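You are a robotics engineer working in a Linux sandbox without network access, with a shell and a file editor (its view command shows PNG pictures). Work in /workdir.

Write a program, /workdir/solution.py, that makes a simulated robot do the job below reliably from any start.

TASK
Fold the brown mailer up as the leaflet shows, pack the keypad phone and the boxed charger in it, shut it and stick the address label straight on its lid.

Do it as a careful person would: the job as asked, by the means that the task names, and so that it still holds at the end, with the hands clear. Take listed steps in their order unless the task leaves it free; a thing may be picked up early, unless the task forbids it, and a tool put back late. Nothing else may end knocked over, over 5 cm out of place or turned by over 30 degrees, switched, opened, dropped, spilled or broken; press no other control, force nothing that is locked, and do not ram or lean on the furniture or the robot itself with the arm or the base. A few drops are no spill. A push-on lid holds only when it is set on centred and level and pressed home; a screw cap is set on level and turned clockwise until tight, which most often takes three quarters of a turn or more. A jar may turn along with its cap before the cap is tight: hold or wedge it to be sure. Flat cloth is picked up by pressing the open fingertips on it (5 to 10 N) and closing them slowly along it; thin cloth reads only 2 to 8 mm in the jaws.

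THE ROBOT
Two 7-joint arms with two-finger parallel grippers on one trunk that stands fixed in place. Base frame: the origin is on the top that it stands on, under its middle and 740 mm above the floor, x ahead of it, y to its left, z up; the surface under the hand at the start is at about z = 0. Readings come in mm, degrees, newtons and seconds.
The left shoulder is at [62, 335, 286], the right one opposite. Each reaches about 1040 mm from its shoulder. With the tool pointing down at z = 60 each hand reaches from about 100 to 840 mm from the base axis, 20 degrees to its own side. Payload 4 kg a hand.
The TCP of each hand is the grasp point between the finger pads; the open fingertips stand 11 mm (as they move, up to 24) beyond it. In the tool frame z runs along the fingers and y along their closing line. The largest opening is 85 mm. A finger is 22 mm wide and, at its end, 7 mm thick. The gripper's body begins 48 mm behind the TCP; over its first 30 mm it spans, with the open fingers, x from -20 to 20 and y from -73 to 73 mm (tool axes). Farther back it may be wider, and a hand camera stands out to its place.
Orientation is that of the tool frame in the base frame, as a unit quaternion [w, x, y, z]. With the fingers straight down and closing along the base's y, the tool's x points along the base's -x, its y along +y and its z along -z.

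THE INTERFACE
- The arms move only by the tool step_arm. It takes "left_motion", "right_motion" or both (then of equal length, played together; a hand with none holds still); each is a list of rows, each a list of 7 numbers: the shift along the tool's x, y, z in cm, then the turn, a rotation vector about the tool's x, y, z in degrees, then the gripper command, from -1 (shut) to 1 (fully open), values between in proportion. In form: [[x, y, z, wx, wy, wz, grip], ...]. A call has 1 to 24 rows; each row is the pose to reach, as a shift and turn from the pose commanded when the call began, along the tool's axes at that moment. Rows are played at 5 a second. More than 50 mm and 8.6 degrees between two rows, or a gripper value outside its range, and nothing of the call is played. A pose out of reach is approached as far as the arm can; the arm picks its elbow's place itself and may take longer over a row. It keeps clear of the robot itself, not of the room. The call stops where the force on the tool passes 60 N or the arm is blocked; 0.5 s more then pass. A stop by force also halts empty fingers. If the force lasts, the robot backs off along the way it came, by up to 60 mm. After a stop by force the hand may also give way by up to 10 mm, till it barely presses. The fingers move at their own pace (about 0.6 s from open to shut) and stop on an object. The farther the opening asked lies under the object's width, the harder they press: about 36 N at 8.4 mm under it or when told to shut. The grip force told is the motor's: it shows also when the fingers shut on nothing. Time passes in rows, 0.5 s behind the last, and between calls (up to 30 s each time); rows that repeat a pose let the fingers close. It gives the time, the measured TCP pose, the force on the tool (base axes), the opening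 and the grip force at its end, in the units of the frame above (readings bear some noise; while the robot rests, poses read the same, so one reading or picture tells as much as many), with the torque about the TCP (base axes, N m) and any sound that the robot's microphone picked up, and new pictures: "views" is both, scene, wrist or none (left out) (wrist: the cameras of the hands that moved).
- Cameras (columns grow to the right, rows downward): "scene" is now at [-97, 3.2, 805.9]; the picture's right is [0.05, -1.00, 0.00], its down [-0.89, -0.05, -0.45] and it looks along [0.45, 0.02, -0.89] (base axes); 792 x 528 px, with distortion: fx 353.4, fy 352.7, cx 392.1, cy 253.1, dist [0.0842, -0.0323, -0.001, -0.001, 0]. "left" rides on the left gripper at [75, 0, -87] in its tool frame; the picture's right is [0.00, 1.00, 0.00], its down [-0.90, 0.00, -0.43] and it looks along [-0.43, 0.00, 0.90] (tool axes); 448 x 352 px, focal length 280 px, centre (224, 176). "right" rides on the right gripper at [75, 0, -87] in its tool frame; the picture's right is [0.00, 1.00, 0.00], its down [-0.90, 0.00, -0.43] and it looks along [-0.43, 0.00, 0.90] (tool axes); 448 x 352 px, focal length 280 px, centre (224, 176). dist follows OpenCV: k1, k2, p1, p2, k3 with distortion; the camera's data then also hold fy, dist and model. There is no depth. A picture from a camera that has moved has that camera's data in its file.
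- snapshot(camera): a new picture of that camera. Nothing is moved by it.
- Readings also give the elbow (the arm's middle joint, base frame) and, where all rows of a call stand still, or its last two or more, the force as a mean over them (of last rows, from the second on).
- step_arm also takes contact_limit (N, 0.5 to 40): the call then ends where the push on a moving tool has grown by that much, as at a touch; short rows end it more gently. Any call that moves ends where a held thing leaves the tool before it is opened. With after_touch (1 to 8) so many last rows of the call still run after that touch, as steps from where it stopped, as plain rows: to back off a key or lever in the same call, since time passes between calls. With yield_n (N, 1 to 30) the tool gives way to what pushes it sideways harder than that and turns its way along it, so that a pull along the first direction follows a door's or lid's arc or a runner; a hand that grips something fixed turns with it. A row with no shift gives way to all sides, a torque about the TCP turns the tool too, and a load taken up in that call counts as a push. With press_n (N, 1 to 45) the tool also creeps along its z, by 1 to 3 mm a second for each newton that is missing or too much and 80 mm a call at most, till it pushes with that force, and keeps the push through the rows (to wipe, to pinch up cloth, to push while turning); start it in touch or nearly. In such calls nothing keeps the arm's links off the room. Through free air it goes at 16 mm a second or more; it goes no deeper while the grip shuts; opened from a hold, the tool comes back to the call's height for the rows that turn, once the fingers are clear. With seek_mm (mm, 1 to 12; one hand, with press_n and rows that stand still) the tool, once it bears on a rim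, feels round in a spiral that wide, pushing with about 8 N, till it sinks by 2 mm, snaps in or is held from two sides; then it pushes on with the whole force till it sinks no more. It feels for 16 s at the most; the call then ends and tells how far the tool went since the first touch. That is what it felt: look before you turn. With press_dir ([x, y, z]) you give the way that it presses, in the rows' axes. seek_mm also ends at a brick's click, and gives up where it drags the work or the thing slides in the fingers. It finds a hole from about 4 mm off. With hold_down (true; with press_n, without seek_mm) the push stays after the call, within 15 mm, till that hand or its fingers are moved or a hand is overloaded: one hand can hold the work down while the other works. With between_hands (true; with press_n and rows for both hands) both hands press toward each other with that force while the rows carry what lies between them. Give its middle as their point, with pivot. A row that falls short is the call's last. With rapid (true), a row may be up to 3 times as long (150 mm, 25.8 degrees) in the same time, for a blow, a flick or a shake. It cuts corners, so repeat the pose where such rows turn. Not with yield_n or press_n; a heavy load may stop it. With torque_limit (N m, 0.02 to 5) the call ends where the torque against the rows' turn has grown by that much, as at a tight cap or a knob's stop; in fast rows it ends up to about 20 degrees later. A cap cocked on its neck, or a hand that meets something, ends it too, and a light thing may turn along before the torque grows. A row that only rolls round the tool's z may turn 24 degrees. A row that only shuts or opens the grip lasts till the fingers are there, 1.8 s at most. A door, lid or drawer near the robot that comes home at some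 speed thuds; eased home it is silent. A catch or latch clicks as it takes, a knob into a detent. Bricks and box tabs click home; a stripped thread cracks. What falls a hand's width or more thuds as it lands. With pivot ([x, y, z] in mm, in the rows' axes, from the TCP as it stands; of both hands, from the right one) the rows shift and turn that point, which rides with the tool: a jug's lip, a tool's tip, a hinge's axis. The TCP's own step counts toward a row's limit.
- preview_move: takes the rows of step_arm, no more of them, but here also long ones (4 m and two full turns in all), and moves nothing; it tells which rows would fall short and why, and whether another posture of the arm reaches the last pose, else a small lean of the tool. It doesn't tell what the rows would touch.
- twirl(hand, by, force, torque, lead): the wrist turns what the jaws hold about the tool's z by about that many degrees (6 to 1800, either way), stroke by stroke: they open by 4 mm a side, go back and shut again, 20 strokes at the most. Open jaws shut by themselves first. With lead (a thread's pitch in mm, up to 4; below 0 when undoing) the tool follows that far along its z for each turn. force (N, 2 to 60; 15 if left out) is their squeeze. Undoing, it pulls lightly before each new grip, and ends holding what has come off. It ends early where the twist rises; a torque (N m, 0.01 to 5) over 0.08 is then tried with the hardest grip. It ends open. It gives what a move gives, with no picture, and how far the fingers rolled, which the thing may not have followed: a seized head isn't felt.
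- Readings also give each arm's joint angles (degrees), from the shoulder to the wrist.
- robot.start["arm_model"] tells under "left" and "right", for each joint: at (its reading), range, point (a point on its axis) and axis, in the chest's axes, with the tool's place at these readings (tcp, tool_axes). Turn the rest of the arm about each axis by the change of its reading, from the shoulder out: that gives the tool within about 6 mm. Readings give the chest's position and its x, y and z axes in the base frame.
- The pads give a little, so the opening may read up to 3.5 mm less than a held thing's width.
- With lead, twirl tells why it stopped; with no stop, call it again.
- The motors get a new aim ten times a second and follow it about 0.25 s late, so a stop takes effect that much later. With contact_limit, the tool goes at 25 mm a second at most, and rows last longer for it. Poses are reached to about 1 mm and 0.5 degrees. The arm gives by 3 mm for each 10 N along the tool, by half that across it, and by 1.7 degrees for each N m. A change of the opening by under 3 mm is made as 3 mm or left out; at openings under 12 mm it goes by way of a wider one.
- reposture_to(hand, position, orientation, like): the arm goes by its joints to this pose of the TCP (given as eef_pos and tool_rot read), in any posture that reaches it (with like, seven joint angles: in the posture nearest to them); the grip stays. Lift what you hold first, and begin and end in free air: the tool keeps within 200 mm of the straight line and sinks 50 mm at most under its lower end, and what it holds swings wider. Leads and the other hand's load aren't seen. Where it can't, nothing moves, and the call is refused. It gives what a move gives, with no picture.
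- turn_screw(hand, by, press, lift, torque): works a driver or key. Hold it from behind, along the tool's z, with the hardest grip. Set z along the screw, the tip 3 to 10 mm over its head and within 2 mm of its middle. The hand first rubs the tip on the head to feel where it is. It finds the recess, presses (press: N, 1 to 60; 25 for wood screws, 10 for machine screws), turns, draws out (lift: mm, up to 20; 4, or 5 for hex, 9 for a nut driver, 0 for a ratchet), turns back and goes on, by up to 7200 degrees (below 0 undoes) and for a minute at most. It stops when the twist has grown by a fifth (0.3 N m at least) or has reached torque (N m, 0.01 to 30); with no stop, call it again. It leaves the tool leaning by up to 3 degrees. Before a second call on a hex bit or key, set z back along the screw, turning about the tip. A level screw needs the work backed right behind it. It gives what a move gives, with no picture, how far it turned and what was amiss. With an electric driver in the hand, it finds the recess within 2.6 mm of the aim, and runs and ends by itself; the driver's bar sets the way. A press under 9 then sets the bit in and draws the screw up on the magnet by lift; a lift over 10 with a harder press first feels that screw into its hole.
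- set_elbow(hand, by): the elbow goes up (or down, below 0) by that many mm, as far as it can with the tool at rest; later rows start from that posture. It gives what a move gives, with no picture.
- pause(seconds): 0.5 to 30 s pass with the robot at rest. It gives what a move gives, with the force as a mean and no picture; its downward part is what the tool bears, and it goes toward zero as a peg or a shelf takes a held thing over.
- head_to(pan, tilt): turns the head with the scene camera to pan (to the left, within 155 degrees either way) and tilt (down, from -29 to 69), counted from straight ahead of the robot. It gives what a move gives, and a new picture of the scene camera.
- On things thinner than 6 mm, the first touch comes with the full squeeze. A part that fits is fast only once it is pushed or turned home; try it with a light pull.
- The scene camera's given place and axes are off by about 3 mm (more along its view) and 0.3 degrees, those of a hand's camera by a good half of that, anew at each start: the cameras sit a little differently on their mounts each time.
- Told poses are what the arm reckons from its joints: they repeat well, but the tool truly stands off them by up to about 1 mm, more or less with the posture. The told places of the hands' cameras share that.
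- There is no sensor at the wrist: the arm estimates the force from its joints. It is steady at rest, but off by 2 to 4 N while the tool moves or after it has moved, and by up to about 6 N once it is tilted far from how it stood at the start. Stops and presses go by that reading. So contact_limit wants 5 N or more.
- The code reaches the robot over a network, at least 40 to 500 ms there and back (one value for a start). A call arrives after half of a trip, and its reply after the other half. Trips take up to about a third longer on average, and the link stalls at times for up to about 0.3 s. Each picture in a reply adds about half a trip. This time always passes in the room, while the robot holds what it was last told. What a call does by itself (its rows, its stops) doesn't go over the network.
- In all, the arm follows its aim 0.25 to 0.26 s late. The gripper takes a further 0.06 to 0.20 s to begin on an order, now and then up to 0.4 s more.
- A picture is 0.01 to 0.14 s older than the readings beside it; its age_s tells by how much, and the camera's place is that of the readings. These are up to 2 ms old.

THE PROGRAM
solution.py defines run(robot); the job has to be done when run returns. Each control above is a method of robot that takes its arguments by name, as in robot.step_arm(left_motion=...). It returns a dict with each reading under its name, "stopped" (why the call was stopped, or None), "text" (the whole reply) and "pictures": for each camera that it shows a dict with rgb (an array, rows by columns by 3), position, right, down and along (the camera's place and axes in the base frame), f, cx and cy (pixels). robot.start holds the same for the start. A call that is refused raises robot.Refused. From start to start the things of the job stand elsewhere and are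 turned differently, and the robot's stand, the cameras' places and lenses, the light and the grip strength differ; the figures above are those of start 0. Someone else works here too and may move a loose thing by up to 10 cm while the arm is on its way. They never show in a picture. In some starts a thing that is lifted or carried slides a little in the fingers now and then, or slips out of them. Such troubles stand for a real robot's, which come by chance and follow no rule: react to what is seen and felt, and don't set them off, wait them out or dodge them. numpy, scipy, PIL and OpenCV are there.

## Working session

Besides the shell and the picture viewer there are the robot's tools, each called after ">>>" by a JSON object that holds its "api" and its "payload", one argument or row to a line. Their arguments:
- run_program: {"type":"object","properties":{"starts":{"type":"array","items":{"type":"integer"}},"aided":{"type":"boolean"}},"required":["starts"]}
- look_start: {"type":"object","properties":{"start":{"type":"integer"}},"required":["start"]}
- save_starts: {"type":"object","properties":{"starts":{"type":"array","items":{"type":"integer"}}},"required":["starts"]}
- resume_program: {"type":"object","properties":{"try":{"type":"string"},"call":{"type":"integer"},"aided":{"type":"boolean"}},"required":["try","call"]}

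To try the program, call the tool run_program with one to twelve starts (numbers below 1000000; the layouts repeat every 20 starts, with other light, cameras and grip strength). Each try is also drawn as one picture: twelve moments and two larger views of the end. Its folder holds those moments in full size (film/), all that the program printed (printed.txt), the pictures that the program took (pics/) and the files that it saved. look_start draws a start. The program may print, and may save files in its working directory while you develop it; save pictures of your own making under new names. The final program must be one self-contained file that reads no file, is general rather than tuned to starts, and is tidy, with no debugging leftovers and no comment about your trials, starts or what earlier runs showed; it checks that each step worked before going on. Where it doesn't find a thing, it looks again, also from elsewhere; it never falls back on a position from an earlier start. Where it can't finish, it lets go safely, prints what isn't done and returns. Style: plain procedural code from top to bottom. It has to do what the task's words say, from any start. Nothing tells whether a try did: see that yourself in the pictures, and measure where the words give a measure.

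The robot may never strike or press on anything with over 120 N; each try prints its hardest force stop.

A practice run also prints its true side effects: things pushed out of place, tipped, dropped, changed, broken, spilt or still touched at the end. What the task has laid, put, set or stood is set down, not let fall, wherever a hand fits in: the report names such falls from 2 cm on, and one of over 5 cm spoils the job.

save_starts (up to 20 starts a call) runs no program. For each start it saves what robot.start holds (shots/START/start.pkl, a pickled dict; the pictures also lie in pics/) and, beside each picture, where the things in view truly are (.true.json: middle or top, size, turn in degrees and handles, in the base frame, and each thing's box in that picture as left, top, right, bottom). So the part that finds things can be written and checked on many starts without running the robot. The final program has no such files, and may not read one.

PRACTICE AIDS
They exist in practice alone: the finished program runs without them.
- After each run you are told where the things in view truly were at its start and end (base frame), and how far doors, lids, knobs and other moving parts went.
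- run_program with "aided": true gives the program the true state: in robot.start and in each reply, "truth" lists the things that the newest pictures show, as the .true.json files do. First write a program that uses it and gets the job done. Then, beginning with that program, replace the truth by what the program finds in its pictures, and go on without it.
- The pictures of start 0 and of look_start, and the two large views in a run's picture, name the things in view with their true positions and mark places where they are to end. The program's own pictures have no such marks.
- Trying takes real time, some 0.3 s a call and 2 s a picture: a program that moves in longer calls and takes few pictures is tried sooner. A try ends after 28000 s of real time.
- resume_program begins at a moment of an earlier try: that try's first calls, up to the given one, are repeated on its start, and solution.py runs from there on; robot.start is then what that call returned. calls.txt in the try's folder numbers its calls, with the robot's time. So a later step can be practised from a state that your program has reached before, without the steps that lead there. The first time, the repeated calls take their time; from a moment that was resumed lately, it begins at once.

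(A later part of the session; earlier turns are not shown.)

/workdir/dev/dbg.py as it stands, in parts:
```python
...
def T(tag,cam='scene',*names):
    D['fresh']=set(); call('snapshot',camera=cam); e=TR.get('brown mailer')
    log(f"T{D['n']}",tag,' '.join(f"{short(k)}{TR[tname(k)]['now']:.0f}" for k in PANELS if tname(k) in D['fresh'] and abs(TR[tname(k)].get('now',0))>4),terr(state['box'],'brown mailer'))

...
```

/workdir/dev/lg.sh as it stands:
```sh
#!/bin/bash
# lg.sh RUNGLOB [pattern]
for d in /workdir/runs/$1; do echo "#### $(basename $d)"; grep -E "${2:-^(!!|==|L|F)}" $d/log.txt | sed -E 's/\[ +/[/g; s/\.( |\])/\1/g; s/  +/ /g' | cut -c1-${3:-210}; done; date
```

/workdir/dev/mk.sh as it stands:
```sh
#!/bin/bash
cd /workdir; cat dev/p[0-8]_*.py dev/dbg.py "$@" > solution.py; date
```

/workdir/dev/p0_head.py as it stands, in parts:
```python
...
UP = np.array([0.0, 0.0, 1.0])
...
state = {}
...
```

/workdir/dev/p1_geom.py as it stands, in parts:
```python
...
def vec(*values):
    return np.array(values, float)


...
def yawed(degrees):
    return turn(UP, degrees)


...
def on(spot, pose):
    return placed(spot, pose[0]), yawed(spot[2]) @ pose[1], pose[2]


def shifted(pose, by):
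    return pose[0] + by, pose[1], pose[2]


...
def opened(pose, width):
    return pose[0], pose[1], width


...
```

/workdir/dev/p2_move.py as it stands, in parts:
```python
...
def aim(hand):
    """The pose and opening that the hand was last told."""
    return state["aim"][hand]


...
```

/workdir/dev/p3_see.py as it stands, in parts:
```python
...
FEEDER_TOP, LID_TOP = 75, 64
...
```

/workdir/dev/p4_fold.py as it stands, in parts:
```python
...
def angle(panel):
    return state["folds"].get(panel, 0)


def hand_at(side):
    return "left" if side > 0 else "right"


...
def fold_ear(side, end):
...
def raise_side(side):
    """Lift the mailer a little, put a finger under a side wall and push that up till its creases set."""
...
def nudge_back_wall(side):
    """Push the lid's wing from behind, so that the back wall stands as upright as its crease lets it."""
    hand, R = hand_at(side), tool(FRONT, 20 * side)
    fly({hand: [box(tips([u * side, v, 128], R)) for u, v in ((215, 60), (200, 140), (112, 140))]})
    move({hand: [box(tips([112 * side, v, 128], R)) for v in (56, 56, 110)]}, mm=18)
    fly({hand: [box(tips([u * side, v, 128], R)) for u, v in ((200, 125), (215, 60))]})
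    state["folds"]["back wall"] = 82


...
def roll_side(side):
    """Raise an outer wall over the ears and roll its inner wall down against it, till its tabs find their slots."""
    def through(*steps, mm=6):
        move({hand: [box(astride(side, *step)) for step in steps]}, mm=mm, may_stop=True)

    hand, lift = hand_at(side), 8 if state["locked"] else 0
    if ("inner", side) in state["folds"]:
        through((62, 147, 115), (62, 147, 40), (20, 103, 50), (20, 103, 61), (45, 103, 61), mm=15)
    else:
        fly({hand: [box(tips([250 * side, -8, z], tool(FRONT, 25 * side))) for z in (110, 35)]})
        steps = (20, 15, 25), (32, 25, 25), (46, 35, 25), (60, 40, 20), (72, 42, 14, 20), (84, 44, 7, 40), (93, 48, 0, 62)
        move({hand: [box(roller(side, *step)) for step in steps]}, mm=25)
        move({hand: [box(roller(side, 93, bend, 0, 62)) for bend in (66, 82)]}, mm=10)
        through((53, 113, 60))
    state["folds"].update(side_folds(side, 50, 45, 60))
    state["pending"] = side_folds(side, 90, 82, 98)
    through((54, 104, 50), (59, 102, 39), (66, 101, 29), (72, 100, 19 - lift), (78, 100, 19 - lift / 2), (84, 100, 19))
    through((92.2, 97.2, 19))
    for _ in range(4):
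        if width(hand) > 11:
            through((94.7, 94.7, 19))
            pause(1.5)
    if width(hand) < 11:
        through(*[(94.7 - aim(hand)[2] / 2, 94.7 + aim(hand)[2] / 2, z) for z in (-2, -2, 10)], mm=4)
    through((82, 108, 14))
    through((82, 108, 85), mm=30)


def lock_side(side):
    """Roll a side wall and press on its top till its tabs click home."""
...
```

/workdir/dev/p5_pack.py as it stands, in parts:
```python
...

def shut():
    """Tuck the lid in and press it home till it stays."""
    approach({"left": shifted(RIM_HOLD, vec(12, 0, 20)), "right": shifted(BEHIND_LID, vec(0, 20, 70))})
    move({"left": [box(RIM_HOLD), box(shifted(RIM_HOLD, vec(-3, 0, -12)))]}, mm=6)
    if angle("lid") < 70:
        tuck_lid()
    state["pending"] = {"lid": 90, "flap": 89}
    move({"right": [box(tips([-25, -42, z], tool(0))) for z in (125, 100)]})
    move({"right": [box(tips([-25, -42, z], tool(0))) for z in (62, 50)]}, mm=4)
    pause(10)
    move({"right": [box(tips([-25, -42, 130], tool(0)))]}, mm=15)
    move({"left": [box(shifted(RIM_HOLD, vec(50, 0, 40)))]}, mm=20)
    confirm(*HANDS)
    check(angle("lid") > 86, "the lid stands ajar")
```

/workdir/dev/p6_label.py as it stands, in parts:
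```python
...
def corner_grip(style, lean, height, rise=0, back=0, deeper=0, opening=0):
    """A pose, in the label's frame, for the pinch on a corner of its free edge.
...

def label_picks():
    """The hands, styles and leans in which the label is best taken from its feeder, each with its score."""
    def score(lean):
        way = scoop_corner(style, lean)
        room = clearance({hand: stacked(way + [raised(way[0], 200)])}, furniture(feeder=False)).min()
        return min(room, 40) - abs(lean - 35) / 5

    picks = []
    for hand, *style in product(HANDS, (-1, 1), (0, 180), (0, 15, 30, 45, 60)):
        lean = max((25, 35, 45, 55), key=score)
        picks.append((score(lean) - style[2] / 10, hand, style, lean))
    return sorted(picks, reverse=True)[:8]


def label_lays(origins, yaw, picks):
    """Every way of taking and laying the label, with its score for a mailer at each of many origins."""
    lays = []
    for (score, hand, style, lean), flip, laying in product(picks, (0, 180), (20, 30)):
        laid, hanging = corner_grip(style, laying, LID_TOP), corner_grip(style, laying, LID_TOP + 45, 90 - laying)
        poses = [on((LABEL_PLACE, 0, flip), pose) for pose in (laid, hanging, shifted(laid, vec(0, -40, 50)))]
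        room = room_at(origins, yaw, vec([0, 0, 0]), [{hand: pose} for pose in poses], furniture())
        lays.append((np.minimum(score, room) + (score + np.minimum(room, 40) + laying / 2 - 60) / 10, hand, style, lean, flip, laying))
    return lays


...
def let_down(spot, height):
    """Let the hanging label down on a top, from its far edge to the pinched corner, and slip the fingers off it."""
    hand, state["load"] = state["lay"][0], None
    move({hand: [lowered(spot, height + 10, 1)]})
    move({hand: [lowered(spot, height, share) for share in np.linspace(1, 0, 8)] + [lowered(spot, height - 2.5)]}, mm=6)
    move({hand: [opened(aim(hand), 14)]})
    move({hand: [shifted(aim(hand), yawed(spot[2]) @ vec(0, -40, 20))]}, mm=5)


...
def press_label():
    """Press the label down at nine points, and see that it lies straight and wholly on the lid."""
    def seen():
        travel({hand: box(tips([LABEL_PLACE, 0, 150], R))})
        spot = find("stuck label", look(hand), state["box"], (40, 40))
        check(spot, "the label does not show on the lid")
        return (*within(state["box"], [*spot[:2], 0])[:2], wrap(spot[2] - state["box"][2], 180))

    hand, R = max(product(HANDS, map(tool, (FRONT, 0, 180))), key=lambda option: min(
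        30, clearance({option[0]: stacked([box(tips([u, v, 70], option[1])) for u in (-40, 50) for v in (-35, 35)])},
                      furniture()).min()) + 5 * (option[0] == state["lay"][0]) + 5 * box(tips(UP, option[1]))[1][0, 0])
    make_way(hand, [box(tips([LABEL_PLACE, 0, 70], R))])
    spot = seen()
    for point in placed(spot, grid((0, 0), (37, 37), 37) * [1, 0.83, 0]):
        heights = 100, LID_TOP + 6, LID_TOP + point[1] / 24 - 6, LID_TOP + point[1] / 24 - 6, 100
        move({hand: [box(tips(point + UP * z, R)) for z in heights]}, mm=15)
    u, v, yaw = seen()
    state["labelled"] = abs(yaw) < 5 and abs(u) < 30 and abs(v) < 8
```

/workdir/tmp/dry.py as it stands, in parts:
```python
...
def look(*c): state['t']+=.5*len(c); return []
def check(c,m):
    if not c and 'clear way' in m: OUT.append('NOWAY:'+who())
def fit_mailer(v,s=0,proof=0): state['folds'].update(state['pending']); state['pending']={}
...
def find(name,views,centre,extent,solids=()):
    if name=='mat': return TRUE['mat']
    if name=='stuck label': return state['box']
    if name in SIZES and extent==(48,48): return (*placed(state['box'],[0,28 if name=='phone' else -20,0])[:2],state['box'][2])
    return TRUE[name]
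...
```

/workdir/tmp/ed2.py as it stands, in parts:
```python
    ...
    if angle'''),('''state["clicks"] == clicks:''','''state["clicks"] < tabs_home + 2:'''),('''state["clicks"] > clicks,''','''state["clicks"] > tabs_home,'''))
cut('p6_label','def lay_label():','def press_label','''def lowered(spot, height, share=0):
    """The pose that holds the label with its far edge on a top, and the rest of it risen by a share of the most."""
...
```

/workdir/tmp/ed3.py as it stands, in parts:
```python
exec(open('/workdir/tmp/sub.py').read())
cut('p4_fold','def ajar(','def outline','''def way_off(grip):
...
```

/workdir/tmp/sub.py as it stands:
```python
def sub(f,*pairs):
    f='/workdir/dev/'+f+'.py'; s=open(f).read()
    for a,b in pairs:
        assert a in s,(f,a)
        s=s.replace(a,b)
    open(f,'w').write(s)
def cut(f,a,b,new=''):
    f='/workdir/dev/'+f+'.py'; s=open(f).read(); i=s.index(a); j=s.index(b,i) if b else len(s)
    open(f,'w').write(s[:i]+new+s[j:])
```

```bash
cd /workdir; cat runs/059_start199/log.txt | cut -c1-200; ls runs/059_start199 runs/059_start199/pics | head -80
```

```text
m176 drive t357 R[-189 -4 72] F[-1 -2 -1] w0.0 e56
m177 drive t359 R~[-188 -4 72] F[ 2 -1 1] w0.0 e8
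m178 drive t360 R[-178 5 47] F[ 2 -1 1] w0.0 e45
m179 drive t362 R~[-178 4 47] F[-1 0 2] w0.0 e6
m180 drive t363 R[-173 9 36] F[ 2 -0 2] w0.0 e14
T181 beside FW90 BW83 LFE92 LBE-22 err[-1.9 1. -0.2]
m182 drive t365 R[-128 99 15] F[ 2 -1 1] w0.0 e41
T183 start FW90 BW83 LFE92 LBE-22 err[-1.9 1. -0.2]
m184 drive t368 R[-121 33 22] F[-0 -1 -0] w0.0 e32
T185 ear60 FW90 BW88 LFE92 LBE56 err[-2.9 1. -0.2]
m186 drive t370 R[-95 22 24] F[-0 0 1] w0.0 e36
T187 ear100 FW90 BW87 RBE-22 LFE92 err[-1.9 0. -0.2]
m188 drive t371 R[-85 23 24] F[ 1 -0 1] w0.0 e38
T189 ear120 FW90 BW86 RBE-22 LFE92 err[-1.9 0. 0.8]
m190 drive t372 R[-75 28 23] F[-0 -1 2] w0.0 e42
T191 ear140 FW90 BW84 RBE-22 LFE92 err[-1.9 -1. 0.8]
m192 drive t374 R[-71 31 23] F[0 0 1] w0.0 e44
T193 ear150 FW90 BW80 LFE92 err[-1.9 -1. 0.8]
m194 drive t376 R[-67 35 22] F[ 0 -1 1] w0.0 e46
T195 ear160 FW90 BW78 LFE92 err[-1.9 -1. 0.8]
m196 drive t380
T197 held FW90 BW78 LFE92 err[-1.9 -1. 0.8]
m198 drive t382 R[-174 9 36] F[ 3 -0 2] w0.0 e14
T199 left FW90 BW78 RBE-22 LFE92 err[-2.9 1. -0.2]
m200 drive t384 R[-184 1 59] F[-0 -1 0] w0.0 e3
m201 drive t386 R[-193 -7 86] F[0 0 0] w0.0 e35
m202 drive t387 R[-200 -12 100] F[-0 -1 -1] w0.0 e68
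m203 drive t389 R~[-200 -12 100] F[-1 2 -0] w0.0 e3
L206 drive [470. -1. 90.] err[-1.8 0.2 -0.2] V0.93 73:0/108:3/83:5 A0.97 FW90 TF83 BW80 RBE-20 LBE90 ?LFE=92
m207 raise_side t392 R[-228 -7 72] F[ 0 0 -2] w0.0 e84
m208 raise_side t395 R~[-228 -8 72] F[-0 -1 -0] w0.0 e6
m209 raise_side t396 R[-258 -4 48] F[ 0 -0 2] w0.0 e28
m210 raise_side t397 R[-257 -4 7] F[ 0 -2 1] w0.0 e37
m211 raise_side t400 L[ 33 -61 52] F[-1 -0 -1] w2.8 e16
m212 raise_side t401 R[-223 -4 7] F[ 2 -0 2] w0.0 e45
m213 raise_side t403 L[ 31 -55 24] F[2 1 9] w2.8 e19
m214 raise_side t406 R[-131 -16 105] F[-1 -1 -0] w0.0 e3
m215 raise_side t409
m216 raise_side t411 R[-250 0 100] F[ 1 -1 1] w0.0 e1
m217 raise_side t412 R[-216 -8 99] F[-0 -0 1] w0.0 e15
m218 raise_side t413 R[-199 -12 100] F[-1 -0 -0] w0.0 e42
m219 raise_side t415 R~[-200 -12 100] F[-1 -1 0] w0.0 e4
L222 raise_side [470. -1. 90.] err[-1. 0.8 -0.5] V0.97 74:0/87:10/78:3 A0.97 FW90 TF83 BW80 RBE-20 LBE90 LOW38 ?LFE=92
T223 raised FW90 BW79 LFE92 LBE93 LOW38 err[-1. 0.8 -0.5]
m224 drive t418 R[-210 36 118] F[-0 -0 0] w0.0 e47
m225 drive t420 R~[-210 36 118] F[ 0 1 -1] w0.0 e7
m226 drive t422 R[-112 141 128] F[ 1 -1 0] w0.0 e22
T227 behind FW90 BW79 TF84 RBE-19 LFE92 LBE93 err[-1. 0.8 -0.5]
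m228 drive t425 R[-112 66 128] F[ 0 -1 0] w0.0 e22
T229 nudge66 FW90 BW89 TF84 LFE92 LBE93 err[-1. 0.8 -0.5]
m230 drive t426 R[-112 56 128] F[2 1 2] w0.0 e22
T231 nudge56 FW90 BW92 TF84 LFE92 LBE93 err[-2. 0.8 -0.5]
m232 drive t427 R[-112 47 127] F[-0 -0 2] w0.0 e21
T233 nudge46 FW91 BW93 L5 TF83 LFE92 LBE93 LLW7 err[-3. 1.8 -0.5]
m234 drive t429 R[-111 110 128] F[-0 -0 1] w0.0 e23
T235 nudged FW90 BW92 RBE-19 LFE92 LBE93 err[-1. 0.8 -0.5]
m236 drive t431 R[-215 60 127] F[2 0 0] w0.0 e16
m237 drive t432 R[-251 -9 35] F[1 0 0] w0.0 e31
T238 ready FW90 BW91 RBE-19 LFE92 LOW38 err[-1. 0.8 -0.5]
m239 drive t435 R[-157 -15 95] F[1 0 2] w0.0 e12
T240 roll46 FW90 BW91 LFE92 LBE93 LOW63 err[-1. 0.8 -0.5]
m241 drive t437 R[-114 -15 107] F[-0 0 -2] w19.9 e1
T242 roll72 FW90 BW78 LFE92 LBE93 LLW5 LOW89 LWT5 LIW4 err[-1. 0.8 -0.5]
m243 drive t439 R[-93 -15 102] F[-1 -0 1] w62.4 e13
T244 roll93 FW90 BW78 LFE93 LBE93 LLW5 LOW90 LWT40 LIW14 err[-1. 0.8 -0.5]
m245 drive t441 R[-77 -15 74] F[ 0 -2 2] w62.7 e12
T246 level FW90 BW78 LFE93 LBE95 LLW5 LOW90 LWT65 LIW22 err[-1. -0.2 -0.5]
m247 drive t442 R[-82 -14 61] F[ 2 -1 2] w59.9 e12
T248 (53, 113, 60) FW90 BW79 LFE92 LLW5 LOW86 LWT77 LIW29 err[-1. 1.8 -0.5]
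m249 drive t444 R[-79 -13 50] F[2 0 2] w50.1 e12
T250 (54, 104, 50) FW90 BW79 LFE92 LLW5 LOW88 LWT74 LIW44 err[-1. 1.8 -0.5]
m251 drive t445 R[-80 -12 39] F[ 3 -0 2] w42.8 e11
T252 (59, 102, 39) FW90 BW80 LFE92 LLW5 LOW88 LWT73 LIW60 err[-1. 0.8 -0.5]
m253 drive t448 R[-83 -11 29] F[-0 -0 1] w35.3 e11
T254 (66, 101, 29) FW90 BW80 LFE92 LLW5 LOW89 LWT71 LIW76 err[-1. 0.8 -0.5]
m255 drive t449 R[-87 -10 20] F[-1 0 1] w25.5 e13
T256 (72, 100, 19) FW90 BW80 LFE92 LLW5 LOW89 LWT68 LIW90 err[-1. 0.8 -0.5]
m257 drive t451 R[-92 -10 19] F[3 2 1] w16.0 e12
T258 (84, 100, 19) FW90 BW80 RBE-19 LFE90 LLW5 LOW90 LWT68 LIW104 err[-1. 0.8 -0.5]
m259 drive t452 R[-95 -10 19] F[2 1 0] w9.2 e12
T260 (92.2, 97.2, 19) FW90 BW81 RBE-19 LFE90 LLW5 LOW90 LWT68 LIW112 err[-1. -0.2 -0.5]
m261 drive t455 R[-95 -11 13] F[-4 3 28] w9.2 e12
T262 dragged FW90 BW82 RBE-19 LFE90 LLW5 LOW90 LWT70 LIW110 err[-1. -0.2 -0.5]
m263 drive t457 R[-94 -10 5] F[ 2 -0 5] w26.9 e11
T264 opened FW90 BW82 RBE-19 LFE90 LLW5 LOW90 LWT68 LIW106 err[-0. 0.8 -0.5]
runs/059_start199:
calls.txt
film
film.png
log.txt
look181.pkl
look183.pkl
look185.pkl
look187.pkl
look189.pkl
look191.pkl
look193.pkl
look195.pkl
look197.pkl
look199.pkl
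look204.pkl
look205.pkl
look206.pkl
look220.pkl
look221.pkl
look222.pkl
look223.pkl
look227.pkl
look229.pkl
look231.pkl
look233.pkl
look235.pkl
look238.pkl
look240.pkl
look242.pkl
look244.pkl
look246.pkl
look248.pkl
look250.pkl
look252.pkl
look254.pkl
look256.pkl
look258.pkl
look260.pkl
look262.pkl
look264.pkl
pics
printed.txt
solution.py

runs/059_start199/pics:
206_scene.json
206_scene.png
212_scene.json
212_scene.png
214_scene.json
214_scene.png
216_scene.json
216_scene.png
218_scene.json
218_scene.png
220_scene.json
220_scene.png
222_scene.json
222_scene.png
224_scene.json
224_scene.png
226_scene.json
226_scene.png
228_scene.json
228_scene.png
230_scene.json
230_scene.png
235_left.json
235_left.png
236_right.json
236_right.png
237_scene.json
237_scene.png
252_left.json
252_left.png
253_right.json
253_right.png
254_scene.json
254_scene.png
```

```bash
cd /workdir; python - <<'E'
exec(open('/workdir/tmp/sub.py').read())
sub('p4_fold',
 ('''    """Push the lid's wing from behind, so that the back wall stands as upright as its crease lets it."""''',
  '''    """Push the lid's wing from behind till the back wall is nearly upright, yet the wing still clears the side wall."""'''),
 ('for v in (56, 56, 110)]}, mm=18)','for v in (85, 71, 71, 110)]}, mm=18)'),
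 ('state["folds"]["back wall"] = 82','state["folds"]["back wall"] = 86'),
 ('through((62, 147, 115), (62, 147, 40), (20, 103, 50)','through((74, 159, 115), (74, 159, 36), (20, 103, 50)'))
E
cat > dev/x3.py <<'E'
_move=move
def move(ways,*a,**k):
    r=_move(ways,*a,**k); f=sys._getframe(1).f_code.co_name
    for h in ways:
        if f=='through' and aim(h)[2]<10: T(f"roll g{state['reading'][h+'_gripper_force']}",h)
        elif f in('roll_side','nudge_back_wall'): T(f,'scene')
    return r
def drive():
    side,end=-1,1; hand=hand_at(side); name=("back ear",side)
    state['folds'].update({("back ear",1):-20,name:-20})
    fold_ear(side,1); raise_side(side); nudge_back_wall(side); lock_side(side); T('end')
E
python dev/res2.py dev/x3.py 056_start199:175
```

```text
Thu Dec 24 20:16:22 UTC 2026
resume 056_start199 call 175
```

>>> {"api": "resume_program", "payload": {
  "try": "056_start199",
  "call": 175,
  "aided": true
}}

```text
start 199: the program crashed; ended at 356 s after 0 calls; force stops 0; side effects: post box front is still touched; picture: runs/060_start199/film.png
truly, at the start (base frame, mm): brown mailer middle [315.0, 219.0, 2.0], turned 65.0 degrees; keypad phone middle [247.0, 473.0, 8.0], turned 1.0 degrees; brown mailer inside top [311.0, 220.0, 3.0], turned 65.0 degrees; boxed charger middle [425.0, 512.0, 12.0], turned -100.0 degrees; address label middle [203.0, -204.0, 75.0], turned -124.0 degrees; leaflet middle [632.0, 484.0, 133.0], turned -91.0 degrees; brown mailer left front ear middle [340.0, 75.0, 2.0], turned to -0.0 degrees (shut 90.0, open 0.0); brown mailer left outer wall middle [259.0, 101.0, 2.0], turned to -0.0 degrees (shut 90.0, open 0.0); brown mailer front wall middle [392.0, 182.0, 2.0], turned to 0.0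 degrees (shut 90.0, open 0.0); brown mailer right inner wall middle [400.0, 398.0, 2.0], turned to 0.0 degrees (shut 90.0, open 0.0); brown mailer left wall top middle [244.0, 70.0, 2.0], turned to 0.0 degrees (shut 90.0, open 0.0); brown mailer left inner wall middle [229.0, 39.0, 2.0], turned to 0.0 degrees (shut 90.0, open 0.0); brown mailer right wall top middle [386.0, 367.0, 2.0], turned to 0.0 degrees (shut 90.0, open 0.0); brown mailer left back ear middle [188.0, 148.0, 2.0], turned to 0.0 degrees (shut 90.0, open 0.0); brown mailer right outer wall middle [371.0, 336.0, 2.0], turned to -0.0 degrees (shut 90.0, open 0.0); brown mailer right back ear middle [290.0, 362.0, 2.0], turned to 0.0 degrees (shut 90.0, open 0.0)
truly, at the end (base frame, mm): brown mailer middle [471.0, -2.0, 2.0], turned 90.0 degrees; keypad phone middle [247.0, 473.0, 8.0], turned 1.0 degrees; brown mailer inside top [467.0, -2.0, 3.0], turned 90.0 degrees; boxed charger middle [425.0, 512.0, 12.0], turned -100.0 degrees; address label middle [203.0, -204.0, 75.0], turned -124.0 degrees; brown mailer front wall middle [525.0, -2.0, 33.0], turned to 90.4 degrees (shut 90.0, open 0.0); brown mailer right front ear middle [525.0, 117.0, 32.0], turned to -0.8 degrees (shut 90.0, open 0.0); brown mailer left lid wing middle [402.0, -112.0, 116.0], turned to 0.2 degrees (shut 90.0, open 0.0); brown mailer right outer wall middle [471.0, 128.0, 2.0], turned to 0.3 degrees (shut 90.0, open 0.0); brown mailer back wall middle [413.0, -2.0, 33.0], turned to 82.6 degrees (shut 90.0, open 0.0); brown mailer left inner wall middle [470.0, -201.0, 2.0], turned to -0.0 degrees (shut 90.0, open 0.0); brown mailer left wall top middle [470.0, -167.0, 2.0], turned to 0.0 degrees (shut 90.0, open 0.0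); brown mailer left front ear middle [500.0, -96.0, 31.0], turned to 92.5 degrees (shut 90.0, open 0.0); brown mailer left outer wall middle [470.0, -132.0, 2.0], turned to 0.1 degrees (shut 90.0, open 0.0); brown mailer left back ear middle [404.0, -119.0, 30.0], turned to -21.6 degrees (shut 90.0, open 0.0); brown mailer right wall top middle [471.0, 163.0, 2.0], turned to -0.8 degrees (shut 90.0, open 0.0)
truly, parts that move: brown mailer left front ear turns from 90 (shut) to 0 (open) degrees: -0 at the start, -0 to 92.5 on the way, 92.5 at the end; brown mailer left outer wall turns from 90 (shut) to 0 (open) degrees: -0 at the start, -0 to 0.1 on the way, 0.1 at the end; brown mailer front wall turns from 90 (shut) to 0 (open) degrees: 0 at the start, 0 to 90.4 on the way, 90.4 at the end; brown mailer right inner wall turns from 90 (shut) to 0 (open) degrees: 0 at the start, 0 to 0 on the way, 0 at the end; brown mailer left wall top turns from 90 (shut) to 0 (open) degrees: 0 at the start, 0 to 0 on the way, 0 at the end; brown mailer left inner wall turns from 90 (shut) to 0 (open) degrees: 0 at the start, 0 to 0 on the way, -0 at the end; brown mailer right wall top turns from 90 (shut) to 0 (open) degrees: 0 at the start, -0.8 to 0 on the way, -0.8 at the end; brown mailer left back ear turns from 90 (shut) to 0 (open) degrees: 0 at the start, -21.6 to 0 on the way, -21.6 at the end
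Traceback (most recent call last):
  File "solution.py", line 1792, in run
    try: drive()
         ~~~~~^^
  File "solution.py", line 1806, in drive
    fold_ear(side,1); raise_side(side); nudge_back_wall(side); lock_side(side); T('end')
    ~~~~~~~~^^^^^^^^
  File "solution.py", line 1106, in fold_ear
    fly({hand: [box(beside)]})
    ~~~^^^^^^^^^^^^^^^^^^^^^^^
  File "solution.py", line 331, in fly
    move(ways, mm=75, degrees=12, rapid=True)
    ~~~~^^^^^^^^^^^^^^^^^^^^^^^^^^^^^^^^^^^^^
  File "solution.py", line 1798, in move
    r=_move(ways,*a,**k); f=sys._getframe(1).f_code.co_name
  File "solution.py", line 1782, in move
    r=_move(ways,*a,**k); f=sys._getframe(1).f_code.co_name
  File "solution.py", line 1782, in move
    r=_move(ways,*a,**k); f=sys._getframe(1).f_code.co_name
  File "solution.py", line 1782, in move
    r=_move(ways,*a,**k); f=sys._getframe(1).f_code.co_name
RecursionError: maximum recursion depth exceeded
```

```bash
cd /workdir; cat > dev/x3.py <<'E'
_move3=move
def move(ways,*a,**k):
    r=_move(ways,*a,**k); f=sys._getframe(1).f_code.co_name
    for h in ways:
        if f=='through' and aim(h)[2]<10: T(f"roll g{state['reading'][h+'_gripper_force']}",h)
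        elif f in('roll_side','nudge_back_wall'): T(f,'scene')
    return r
def drive():
    side,end=-1,1; hand=hand_at(side); name=("back ear",side)
    state['folds'].update({("back ear",1):-20,name:-20})
    fold_ear(side,1); raise_side(side); nudge_back_wall(side); lock_side(side); T('end')
E
python dev/res2.py dev/x3.py 056_start199:175
```

```text
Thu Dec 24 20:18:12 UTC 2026
resume 056_start199 call 175
```

>>> {"api": "resume_program", "payload": {
  "try": "056_start199",
  "call": 175,
  "aided": true
}}

```text
start 199: the program ran to its end; ended at 453 s after 61 calls; force stops 0; side effects: post box front is still touched; picture: runs/061_start199/film.png
truly, at the start (base frame, mm): brown mailer middle [315.0, 219.0, 2.0], turned 65.0 degrees; keypad phone middle [247.0, 473.0, 8.0], turned 1.0 degrees; brown mailer inside top [311.0, 220.0, 3.0], turned 65.0 degrees; boxed charger middle [425.0, 512.0, 12.0], turned -100.0 degrees; address label middle [203.0, -204.0, 75.0], turned -124.0 degrees; leaflet middle [632.0, 484.0, 133.0], turned -91.0 degrees; brown mailer left front ear middle [340.0, 75.0, 2.0], turned to -0.0 degrees (shut 90.0, open 0.0); brown mailer left outer wall middle [259.0, 101.0, 2.0], turned to -0.0 degrees (shut 90.0, open 0.0); brown mailer front wall middle [392.0, 182.0, 2.0], turned to 0.0 degrees (shut 90.0, open 0.0); brown mailer right inner wall middle [400.0, 398.0, 2.0], turned to 0.0 degrees (shut 90.0, open 0.0); brown mailer left wall top middle [244.0, 70.0, 2.0], turned to 0.0 degrees (shut 90.0, open 0.0); brown mailer left inner wall middle [229.0, 39.0, 2.0], turned to 0.0 degrees (shut 90.0, open 0.0); brown mailer right wall top middle [386.0, 367.0, 2.0], turned to 0.0 degrees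 (shut 90.0, open 0.0); brown mailer left back ear middle [188.0, 148.0, 2.0], turned to 0.0 degrees (shut 90.0, open 0.0); brown mailer right outer wall middle [371.0, 336.0, 2.0], turned to -0.0 degrees (shut 90.0, open 0.0); brown mailer right back ear middle [290.0, 362.0, 2.0], turned to 0.0 degrees (shut 90.0, open 0.0)
truly, at the end (base frame, mm): brown mailer middle [472.0, -2.0, 2.0], turned 90.0 degrees; keypad phone middle [247.0, 473.0, 8.0], turned 1.0 degrees; brown mailer inside top [468.0, -2.0, 3.0], turned 90.0 degrees; boxed charger middle [425.0, 512.0, 12.0], turned -100.0 degrees; address label middle [203.0, -204.0, 75.0], turned -124.0 degrees; brown mailer front wall middle [526.0, -2.0, 33.0], turned to 90.3 degrees (shut 90.0, open 0.0); brown mailer left wall top middle [472.0, -97.0, 64.0], turned to 92.2 degrees (shut 90.0, open 0.0); brown mailer right front ear middle [526.0, 117.0, 32.0], turned to -0.7 degrees (shut 90.0, open 0.0); brown mailer left lid wing middle [416.0, -112.0, 117.0], turned to 0.9 degrees (shut 90.0, open 0.0); brown mailer left front ear middle [502.0, -97.0, 32.0], turned to 89.5 degrees (shut 90.0, open 0.0); brown mailer left inner wall middle [472.0, -93.0, 33.0], turned to 87.2 degrees (shut 90.0, open 0.0); brown mailer left outer wall middle [472.0, -100.0, 33.0], turned to 89.6 degrees (shut 90.0, open 0.0); brown mailer right outer wall middle [472.0, 128.0, 2.0], turned to 0.4 degrees (shut 90.0, open 0.0); brown mailer back wall middle [417.0, -1.0, 33.0], turned to 88.2 degrees (shut 90.0, open 0.0); brown mailer tuck flap middle [443.0, -2.0, 172.0], turned to 83.9 degrees (shut 90.0, open 0.0); brown mailer lid middle [416.0, -1.0, 117.0], turned to 1.3 degrees (shut 90.0, open 0.0)
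truly, parts that move: brown mailer left front ear turns from 90 (shut) to 0 (open) degrees: -0 at the start, -0 to 92.5 on the way, 89.5 at the end; brown mailer left outer wall turns from 90 (shut) to 0 (open) degrees: -0 at the start, -0 to 90.4 on the way, 89.6 at the end; brown mailer front wall turns from 90 (shut) to 0 (open) degrees: 0 at the start, 0 to 90.5 on the way, 90.3 at the end; brown mailer right inner wall turns from 90 (shut) to 0 (open) degrees: 0 at the start, 0 to 0 on the way, 0 at the end; brown mailer left wall top turns from 90 (shut) to 0 (open) degrees: 0 at the start, 0 to 93.1 on the way, 92.2 at the end; brown mailer left inner wall turns from 90 (shut) to 0 (open) degrees: 0 at the start, 0 to 109.4 on the way, 87.2 at the end; brown mailer right wall top turns from 90 (shut) to 0 (open) degrees: 0 at the start, -0.8 to 0 on the way, -0 at the end; brown mailer left back ear turns from 90 (shut) to 0 (open) degrees: 0 at the start, -21.6 to 158.8 on the way, 89.5 at the end
```

```bash
cd /workdir; dev/lg.sh '061*' '^(!!|==|L|T|m.*(roll_side|lock_side))' 170
```

```text
#### 061_start199
L190 fold_ear [471 -1 90] err[-1.2 1 -0.2] V1.00 73:0/105:3/81:5 A0.97 FW90 TF83 BW81 RBE-20 LBE90 ?LFE=92
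L206 raise_side [471 -2 90] err[-1.2 0.5 -0.4] V0.97 73:0/82:10/76:4 A0.97 FW90 TF83 BW81 RBE-20 LBE90 LOW38 ?LFE=92
T211 nudge_back_wall FW90 BW87 TF84 RBE-20 LFE92 LBE92 err[-1.2 1.5 -0.4]
m213 roll_side t422 R[-250 -8 34] F[1 -1 1] w0.0 e28
m214 roll_side t425 R[-93 -16 103] F[0 0 1] w61.9 e13
T215 roll_side FW90 BW87 TF84 LFE92 LBE92 LOW90 LWT39 LIW13 err[-1.2 -0.5 -0.4]
m216 roll_side t427 R[-77 -14 74] F[1 0 1] w61.9 e11
T217 roll_side FW90 BW87 LFE92 LBE92 LOW90 LWT74 LIW12 err[-2.2 -0.5 -0.4]
m218 roll_side t429 R[-83 -15 61] F[2 -0 2] w61.9 e12
m219 roll_side t432 R[-90 -11 23] F[1 2 10] w20.7 e10
m220 roll_side t434 R[-95 -11 24] F[2 -1 10] w9.2 e12
T221 roll g31.6 FW90 BW87 RBE-20 LFE90 LOW90 LWT71 LIW109 err[-0.2 0.5 -0.4]
m222 roll_side t437 R[-95 -11 12] F[1 -2 3] w9.2 e11
!! m222 roll_side ['heard: click, click']
T223 roll g21.6 FW90 BW87 RBE-20 LFE90 LOW90 LWT82 LIW98 err[-0.2 0.5 -0.4]
m224 roll_side t439 R[-94 -10 14] F[1 0 -1] w26.3 e12
m225 roll_side t440 R[-95 -16 86] F[-1 1 1] w26.3 e15
m226 lock_side t442 R[-130 -15 89] F[1 -1 0] w17.1 e37
m227 lock_side t443 R[-165 -14 94] F[2 -2 -1] w8.7 e54
m228 lock_side t445 R~[-166 -13 94] F[-0 -0 -1] w8.7 e6
m229 lock_side t446 R[-200 -12 100] F[-0 -1 0] w0.0 e5
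L232 lock_side [471 -1 90] err[-1.4 0.8 -0.3] V1.00 74:0/97:23/75:5 A0.96 FW90 TF82 BW89 RBE-20 LBE90 LOW90 LWT82 LIW98 ?LFE=90
m233 lock_side t450 R[-95 -15 73] F[2 -1 0] w0.0 e17
m234 lock_side t452 R[-94 -15 68] F[-1 5 27] w0.0 e17
m235 lock_side t453 R[-94 -17 95] F[0 1 -0] w0.0 e17
T236 end FW90 BW88 TF84 RBE-20 LOW90 LWT92 LIW87 err[-1.4 0.8 -0.3]
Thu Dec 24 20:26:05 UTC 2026
```

```bash
cd /workdir; python - <<'E'
exec(open('/workdir/tmp/sub.py').read())
sub('p6_label',
 ('''def label_picks():''','''def unstick(style, laying, height):
    """The way in which the upper finger comes to hold the laid label down, and the under finger leaves its glue."""
    steps = (laying, 0, 0, 24), (8, 0, 0, 24), (-15, 0, 0, 24), (-15, -6, 0, 24), (-15, -6, 46, 70)
    return [corner_grip(style, lean, height + z, 0, back, 0, opening) for lean, z, back, opening in steps]


def label_picks():'''),
 ('(laid, hanging, shifted(laid, vec(0, -40, 50)))','(laid, hanging, unstick(style, laying, LID_TOP)[-1])'),
 ('''pinched corner, and slip the fingers off it."""
    hand, state["load"] = state["lay"][0], None
''','''pinched corner, and take the fingers off it."""
    (hand, style, _, _, laying), state["load"] = state["lay"], None
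'''),
 ('''    move({hand: [opened(aim(hand), 14)]})
    move({hand: [shifted(aim(hand), yawed(spot[2]) @ vec(0, -40, 20))]}, mm=5)
''','''    way = [on(spot, pose) for pose in unstick(style, laying, height)]
    move({hand: way[:-1]}, mm=4)
    move({hand: way[-1:]}, mm=3)
    move({hand: [shifted(way[-1], UP * 50)]}, mm=10)
'''),
 ('''        spot = find("stuck label", look(hand), state["box"], (40, 40))
''','''        views = look(hand, "scene")
        fit_mailer(views)
        spot = find("stuck label", views[:1], state["box"], (40, 40))
'''),
 ('''    u, v, yaw = seen()
''','''    u, v, yaw = seen()
    check(angle("lid") > 86, "the lid stands ajar")
'''))
E
cat tmp/dryall.sh; cat tmp/dry.py; cat dev/upto.sh dev/mk.sh; grep -A40 "STEP 11" runs/056_start185/log.txt | cut -c1-170
```

```text
cd /workdir; (python tmp/dry.py 0 2 4 6 8 10 12 14 16 18 > tmp/o0 2>&1 & python tmp/dry.py 1 3 5 7 9 11 13 15 17 19 > tmp/o1 2>&1; wait); cat tmp/o0 tmp/o1 | sed -E 's/\[ +/[/g; s/\.( |\])/\1/g; s/  +/ /g' | sort -n
exec(open('/workdir/tmp/off.py').read())
import sys,inspect,builtins
LABS=[(132,-198,-117),(433,-237,-90),(438,-312,-63),(252,-378,-67),(351,-319,-78),(240,-131,-54),(191,-515,-89),(158,-158,-157),(288,-317,-65),(436,-305,-102),(202,-310,-57),(432,-353,-67),(435,-404,-99),(395,-414,-92),(422,-349,-77),(249,-249,-86),(179,-230,-118),(352,-510,-68),(240,-404,-70),(203,-204,-124)]
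LOW={'call','move','fly','swing','cross','fly_if_apart','travel','pause','<lambda>','<genexpr>','who','account','approach','make_way','pinch'}
def who():
    f=sys._getframe(); tr=''
    while f.f_code.co_name in LOW:
        if f.f_code.co_name=='travel': tr='>'
        f=f.f_back
    return tr+f.f_code.co_name
W={}; OUT=[]
class Rd(dict):
    def __getitem__(o,k):
        h,what=k.split('_',1)
        if what=='elbow': return posture(h,*aim(h)[:2])[1]
        if what=='force': return [0,0,35]
        if what=='width': return max(aim(h)[2],3)+(7 if state['load'] in SIZES else 0)
def account(poses):
    ps={h:stacked(poses[h]) if h in poses else aim(h) for h in HANDS}
    w=who(); sol=furniture(feeder='peel_label' not in w)
    for h in poses:
        c,r,m=body(h,ps[h]); parts={'j':m.min(),**{'WLPpbbF'[-len(sol)-(len(sol)<7):][i] if len(state['walls'])==3 else 'w':(distance(c,[s])-r).min() for i,s in enumerate(sol)},'h':clearance(ps,[],only='x').min()}
        k=min(parts,key=parts.get); key=(w,h[0]+k)
        W[key]=min(W.get(key,99),parts[k])
def call(control,**k):
    if control=='step_arm':
        poses={}
        for h in HANDS:
            if h+'_motion' in k:
                p,R,_=aim(h); poses[h]=[(p+R@vec(*r[:3])*10,R@Rotation.from_rotvec(np.radians(r[3:6])).as_matrix(),0) for r in k[h+'_motion']]; n=len(poses[h])
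        account(poses); state['t']+=n*.2+.9
    elif control=='reposture_to':
        h=k['hand']; w,x,y,z=k['orientation']; b=(vec(*k['position']),Rotation.from_quat([x,y,z,w]).as_matrix(),0)
        account({h:list(zip(*pose_of(h,np.linspace(posture(h,*aim(h)[:2])[0],posture(h,*b[:2])[0],14)),[0]*14))}); state['t']+=4
    elif control=='pause': state['t']+=k['seconds']
    return {'stopped':None,'text':''}
def measured(h): return aim(h)[:2]
def look(*c): state['t']+=.5*len(c); return []
def check(c,m):
    if not c and 'clear way' in m: OUT.append('NOWAY:'+who())
def fit_mailer(v,s=0,proof=0): state['folds'].update(state['pending']); state['pending']={}
def search_mailer(v): pass
def find_mat(v): return [TRUE['mat']]
def find(name,views,centre,extent,solids=()):
    if name=='mat': return TRUE['mat']
    if name=='stuck label': return state['box']
    if name in SIZES and extent==(48,48): return (*placed(state['box'],[0,28 if name=='phone' else -20,0])[:2],state['box'][2])
    return TRUE[name]
def peel(*a,_p=peel): _p(*a); return True
def park(name,k,_p=park):
    _p(name,k); TRUE[name]=state[name]; OUT.append(f'park {name} {state["source"][0]} {vec(*state[name]).round()}')
def slide(g,*a,_p=slide): OUT.append(f'S{vec(*g).round().astype(int)}'); _p(g,*a)
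def dry(s,true=None):
    global TRUE
    st=pickle.load(open(f'/workdir/shots/{s}/start.pkl','rb')); T=truth(s); W.clear(); OUT.clear(); t0=time.time()
    T={**pickle.load(open('/workdir/tmp/things.pkl','rb')).get(s,{}),**T}
    TRUE={'mat':MATS[s],'label':LABS[s]}
    for n,k in (('phone','keypad phone'),('charger','boxed charger')):
        if k not in T: OUT.append('?'+n)
        TRUE[n]=tsp(T,k) if k in T else (450,480+60*(n=='phone'),0)
    TRUE.update(true or {})
    state.clear(); state.update(reading=Rd(),folds={},pending={},locked=[],packed=[],load=None,clicks=0,t=0,box=tsp(T,'brown mailer'))
    state['aim']={h:(vec(*st[h+'_eef_pos']),Rotation.from_quat(np.roll(st[h+'_tool_rot'],-1)).as_matrix(),85) for h in HANDS}
    for name,step in STEPS: step()
    print(s,f"t{state['t']:.0f} cpu{time.time()-t0:.0f}",' '.join(OUT),'lay',*state['lay'],'|',' '.join(f'{w}:{k}{v:.0f}' for (w,k),v in W.items() if v<8),flush=True)
if __name__=='__main__':
    for s in sys.argv[1:]: dry(int(s))
#!/bin/bash
cd /workdir; echo "STEPS=ALL[:$1+1]" > dev/drv.py; dev/mk.sh dev/drv.py; python -c "import ast;ast.parse(open('solution.py').read())"
#!/bin/bash
cd /workdir; cat dev/p[0-8]_*.py dev/dbg.py "$@" > solution.py; date
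== STEP 11 laying the label after call 454
m455 >peel_label t940 R~[-141 244 230] F[-0 0 -2] w0.0 e5
F456 look_at_label label [ 241. -130. 306.] 0.44 82:0 err[0.9 1. 0.3]
m457 >peel_label t943 R[-186 269 150] F[-1 -0 2] w0.0 e44
m458 >peel_label t944 R[-195 273 138] F[-3 1 2] w0.0 e58
m459 >peel_label t946 R[-199 271 112] F[-3 -1 -1] w56.3 e58
m460 peel_label t949 R[-180 246 90] F[-3 1 0] w13.2 e48
m461 peel_label t950 R[-181 247 90] F[-4 0 1] w0.4 e49
m462 peel_label t952 R[-181 247 92] F[-2 -0 1] w0.4 e48
m463 peel_label t953 R[-181 247 94] F[-3 2 -1] w0.4 e48
m464 peel_label t954 R[-180 248 96] F[-1 0 -1] w0.4 e47
m465 peel_label t955 R[-180 248 98] F[-3 1 -1] w0.4 e46
m466 peel_label t956 R[-179 248 103] F[-3 -1 -0] w0.4 e45
m467 peel_label t958 R[-182 247 191] F[-1 1 0] w0.4 e43
m468 lay_label t959 L[150 -4 166] F[-3 1 -2] w0.0 e28
m469 >lay_label t960 R[-182 247 198] F[-1 0 0] w0.4 e42
m470 >lay_label t962 R[-24 -19 198] F[-3 -1 0] w0.4 e25
m471 >lay_label t963 R[-23 -19 169] F[-4 -1 1] w0.4 e26
L474 lay_label [483. 14. 91.] 82:0/2:1/68:0 A0.96 FW89 TF89 BW94 LFE90 LBE90 LOW91 LWT83/91 LIW98/88 LLW98 RFE90 RBE90 ROW93/90 RWT82/88 RIW98/92 RLW95/100 L88
m475 let_down t966 R[-23 -19 149] F[-2 -2 2] w0.4 e26
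m476 let_down t971 R[-23 21 82] F[-3 0 7] w0.4 e26
m477 let_down t972 R[-23 22 82] F[-2 -1 2] w14.1 e26
m478 let_down t975 R[-23 61 98] F[-2 -3 2] w14.1 e24
== STEP 12 pressing the label after call 478
m479 >seen t976 R[-23 61 138] F[-3 -3 1] w14.1 e21
m480 >seen t982 R~[ 8 -0 150] F[-2 -1 -1] w14.1 e5
m481 >seen t984 R[ 8 -0 151] F[-1 -0 -1] w0.0 e5
F482 seen stuck label [456. 44. 76.] 0.28 58:17 err[ 8. 29.6 0.2]
m483 press_label t988 R[-14 7 100] F[-1 -1 -2] w0.0 e5
m484 press_label t990 R[ 23 -3 100] F[-3 -1 -0] w0.0 e4
m485 press_label t993 R[ 58 -13 100] F[-3 -0 -2] w0.0 e4
m486 press_label t997 R[ -5 36 100] F[-1 0 -1] w0.0 e5
m487 press_label t1000 R[ 30 27 100] F[-2 0 -2] w0.0 e4
m488 press_label t1002 R[ 66 17 101] F[-0 -0 -2] w0.0 e3
m489 press_label t1006 R[ 3 66 100] F[-1 -0 -2] w0.0 e4
m490 press_label t1009 R[ 39 56 100] F[-3 -2 -1] w0.0 e4
m491 press_label t1012 R[ 74 47 100] F[-1 -0 -0] w0.0 e4
m492 >seen t1012 R[ 75 47 103] F[-2 -0 -2] w0.0 e4
m493 >seen t1014 R[ 8 1 151] F[-2 -1 -0] w0.0 e4
F494 seen stuck label [452. 15. 76.] 0.41 74:0 err[ 1.5 1.6 -0.1]
== STEP 13 clearing the hands after call 494
```

```bash
cd /workdir; python - <<'E'
exec(open('/workdir/tmp/sub.py').read())
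sub('p5_pack',
 ('''def shut():''','''def check_shut():
    check(angle("back wall") + angle("lid") > 177, "the lid stands ajar")


def shut():'''),
 ('''    check(angle("lid") > 86, "the lid stands ajar")
''','''    check_shut()
'''))
sub('p6_label',('''    check(angle("lid") > 86, "the lid stands ajar")
''','''    check_shut()
'''))
E
cat tmp/off.py | head -40; timeout 570 bash tmp/dryall.sh > tmp/dry.out 2>&1; cat tmp/o0 tmp/o1 | sed -E 's/\[ +/[/g; s/\.( |\])/\1/g; s/  +/ /g' | sort -n
```

```text
import json,glob,pickle,re,time
exec(''.join(open(f).read() for f in sorted(glob.glob('/workdir/dev/p[0-8]_*.py'))))
np.set_printoptions(precision=1,suppress=True,linewidth=200)
STARTS=list(range(20))+[21,41,61,81,101]
def truth(s):
    return {e['name']:e for f in glob.glob(f'/workdir/shots/{s}/pics/*.true.json') for e in json.load(open(f))['things']}
def tsp(T,n): return (*T[n]['centre'][:2],T[n]['yaw'])
def start(s,cal=True):
    st=pickle.load(open(f'/workdir/shots/{s}/start.pkl','rb')); P=st['pictures']
    state.clear(); state.update(reading=st,grey={c:white_balance(p) for c,p in P.items()},mount={c:np.zeros(3) for c in P})
    if cal:
        for h in HANDS: aim_camera(h,P[h])
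    return P
def overlay(pic,view,parts,k=2,tint='brown'):
    im=np.ascontiguousarray(pic['rgb'][...,::-1]).copy()
    if 'dist' in pic:
        f=pic['f']; K=lambda fy:np.array([[f,0,pic['cx']-.5],[0,fy,pic['cy']-.5],[0,0,1]]); im=cv2.undistort(im,K(pic['fy']),np.array(pic['dist'],float),None,K(f))
    im=cv2.convertScaleAbs(im,alpha=min(2.2,220/np.percentile(im,97))); hid=np.isnan(view[tint]); im[hid]=im[hid]*.6+[70,0,0]
    im=cv2.resize(im,None,fx=k,fy=k,interpolation=cv2.INTER_CUBIC)
    m,e=silhouette(view,parts); px=pixels(view,parts.reshape(-1,3))
    for a,b in e: cv2.line(im,tuple(np.int32(((px[a]+.5)*k-.5)*16).tolist()),tuple(np.int32(((px[b]+.5)*k-.5)*16).tolist()),(0,0,255),1,cv2.LINE_AA,4)
    return im
def sheet(ims,cols):
    ims=[cv2.resize(i,ims[0].shape[1::-1]) for i in ims]
    while len(ims)%cols: ims.append(ims[0]*0)
    cv2.imwrite('/workdir/tmp/a.png',np.vstack([np.hstack(ims[i:i+cols]) for i in range(0,len(ims),cols)]))
import gzip
MATS=[(324,0,-45),(436,84,0),(420,36,0),(384,-28,0),(428,28,0),(428,224,0),(432,-168,0),(400,68,-45),(440,24,0),(432,-68,0),(432,24,0),(432,-68,0),(440,-76,0),(428,-72,0),(428,-76,0),(440,24,0),(436,24,0),(432,-172,0),(428,-76,0),(440,124,0)]
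def saved(f):
    r=pickle.load(gzip.open(f)); rd=r.get('reading') or {k:v for h in HANDS for k,v in ((h+'_tool_rot',[0,1,0,0]),(h+'_eef_pos',rest_pose(h)[0]),(h+'_width',0),(h+'_elbow',posture(h,*rest_pose(h)[:2])[1]))}; state.update(reading=rd,mount=r['mount'],grey=r['grey']); (c,p),=r['pictures'].items()
    return r,p,view_of(c,p)
 File "/workdir/tmp/dry.py", line 48, in find
 File "/workdir/tmp/dry.py", line 48, in find
 File "/workdir/tmp/dry.py", line 64, in dry
 File "/workdir/tmp/dry.py", line 64, in dry
 File "/workdir/tmp/dry.py", line 67, in <module>
 File "/workdir/tmp/dry.py", line 67, in <module>
 File "<string>", line 1378, in look_inside
 File "<string>", line 1378, in look_inside
 File "<string>", line 1397, in pack_phone
 File "<string>", line 1397, in pack_phone
 for name,step in STEPS: step()
 for name,step in STEPS: step()
 for s in sys.argv[1:]: dry(int(s))
 for s in sys.argv[1:]: dry(int(s))
 return TRUE[name]
 return TRUE[name]
 ~~~^^^^^^^^
 ~~~^^^^^^^^
 ~~~~^^
 ~~~~^^
 ~~~~^^^^^^
 ~~~~^^^^^^
KeyError: 'packed phone'
KeyError: 'packed phone'
Traceback (most recent call last):
Traceback (most recent call last):
```

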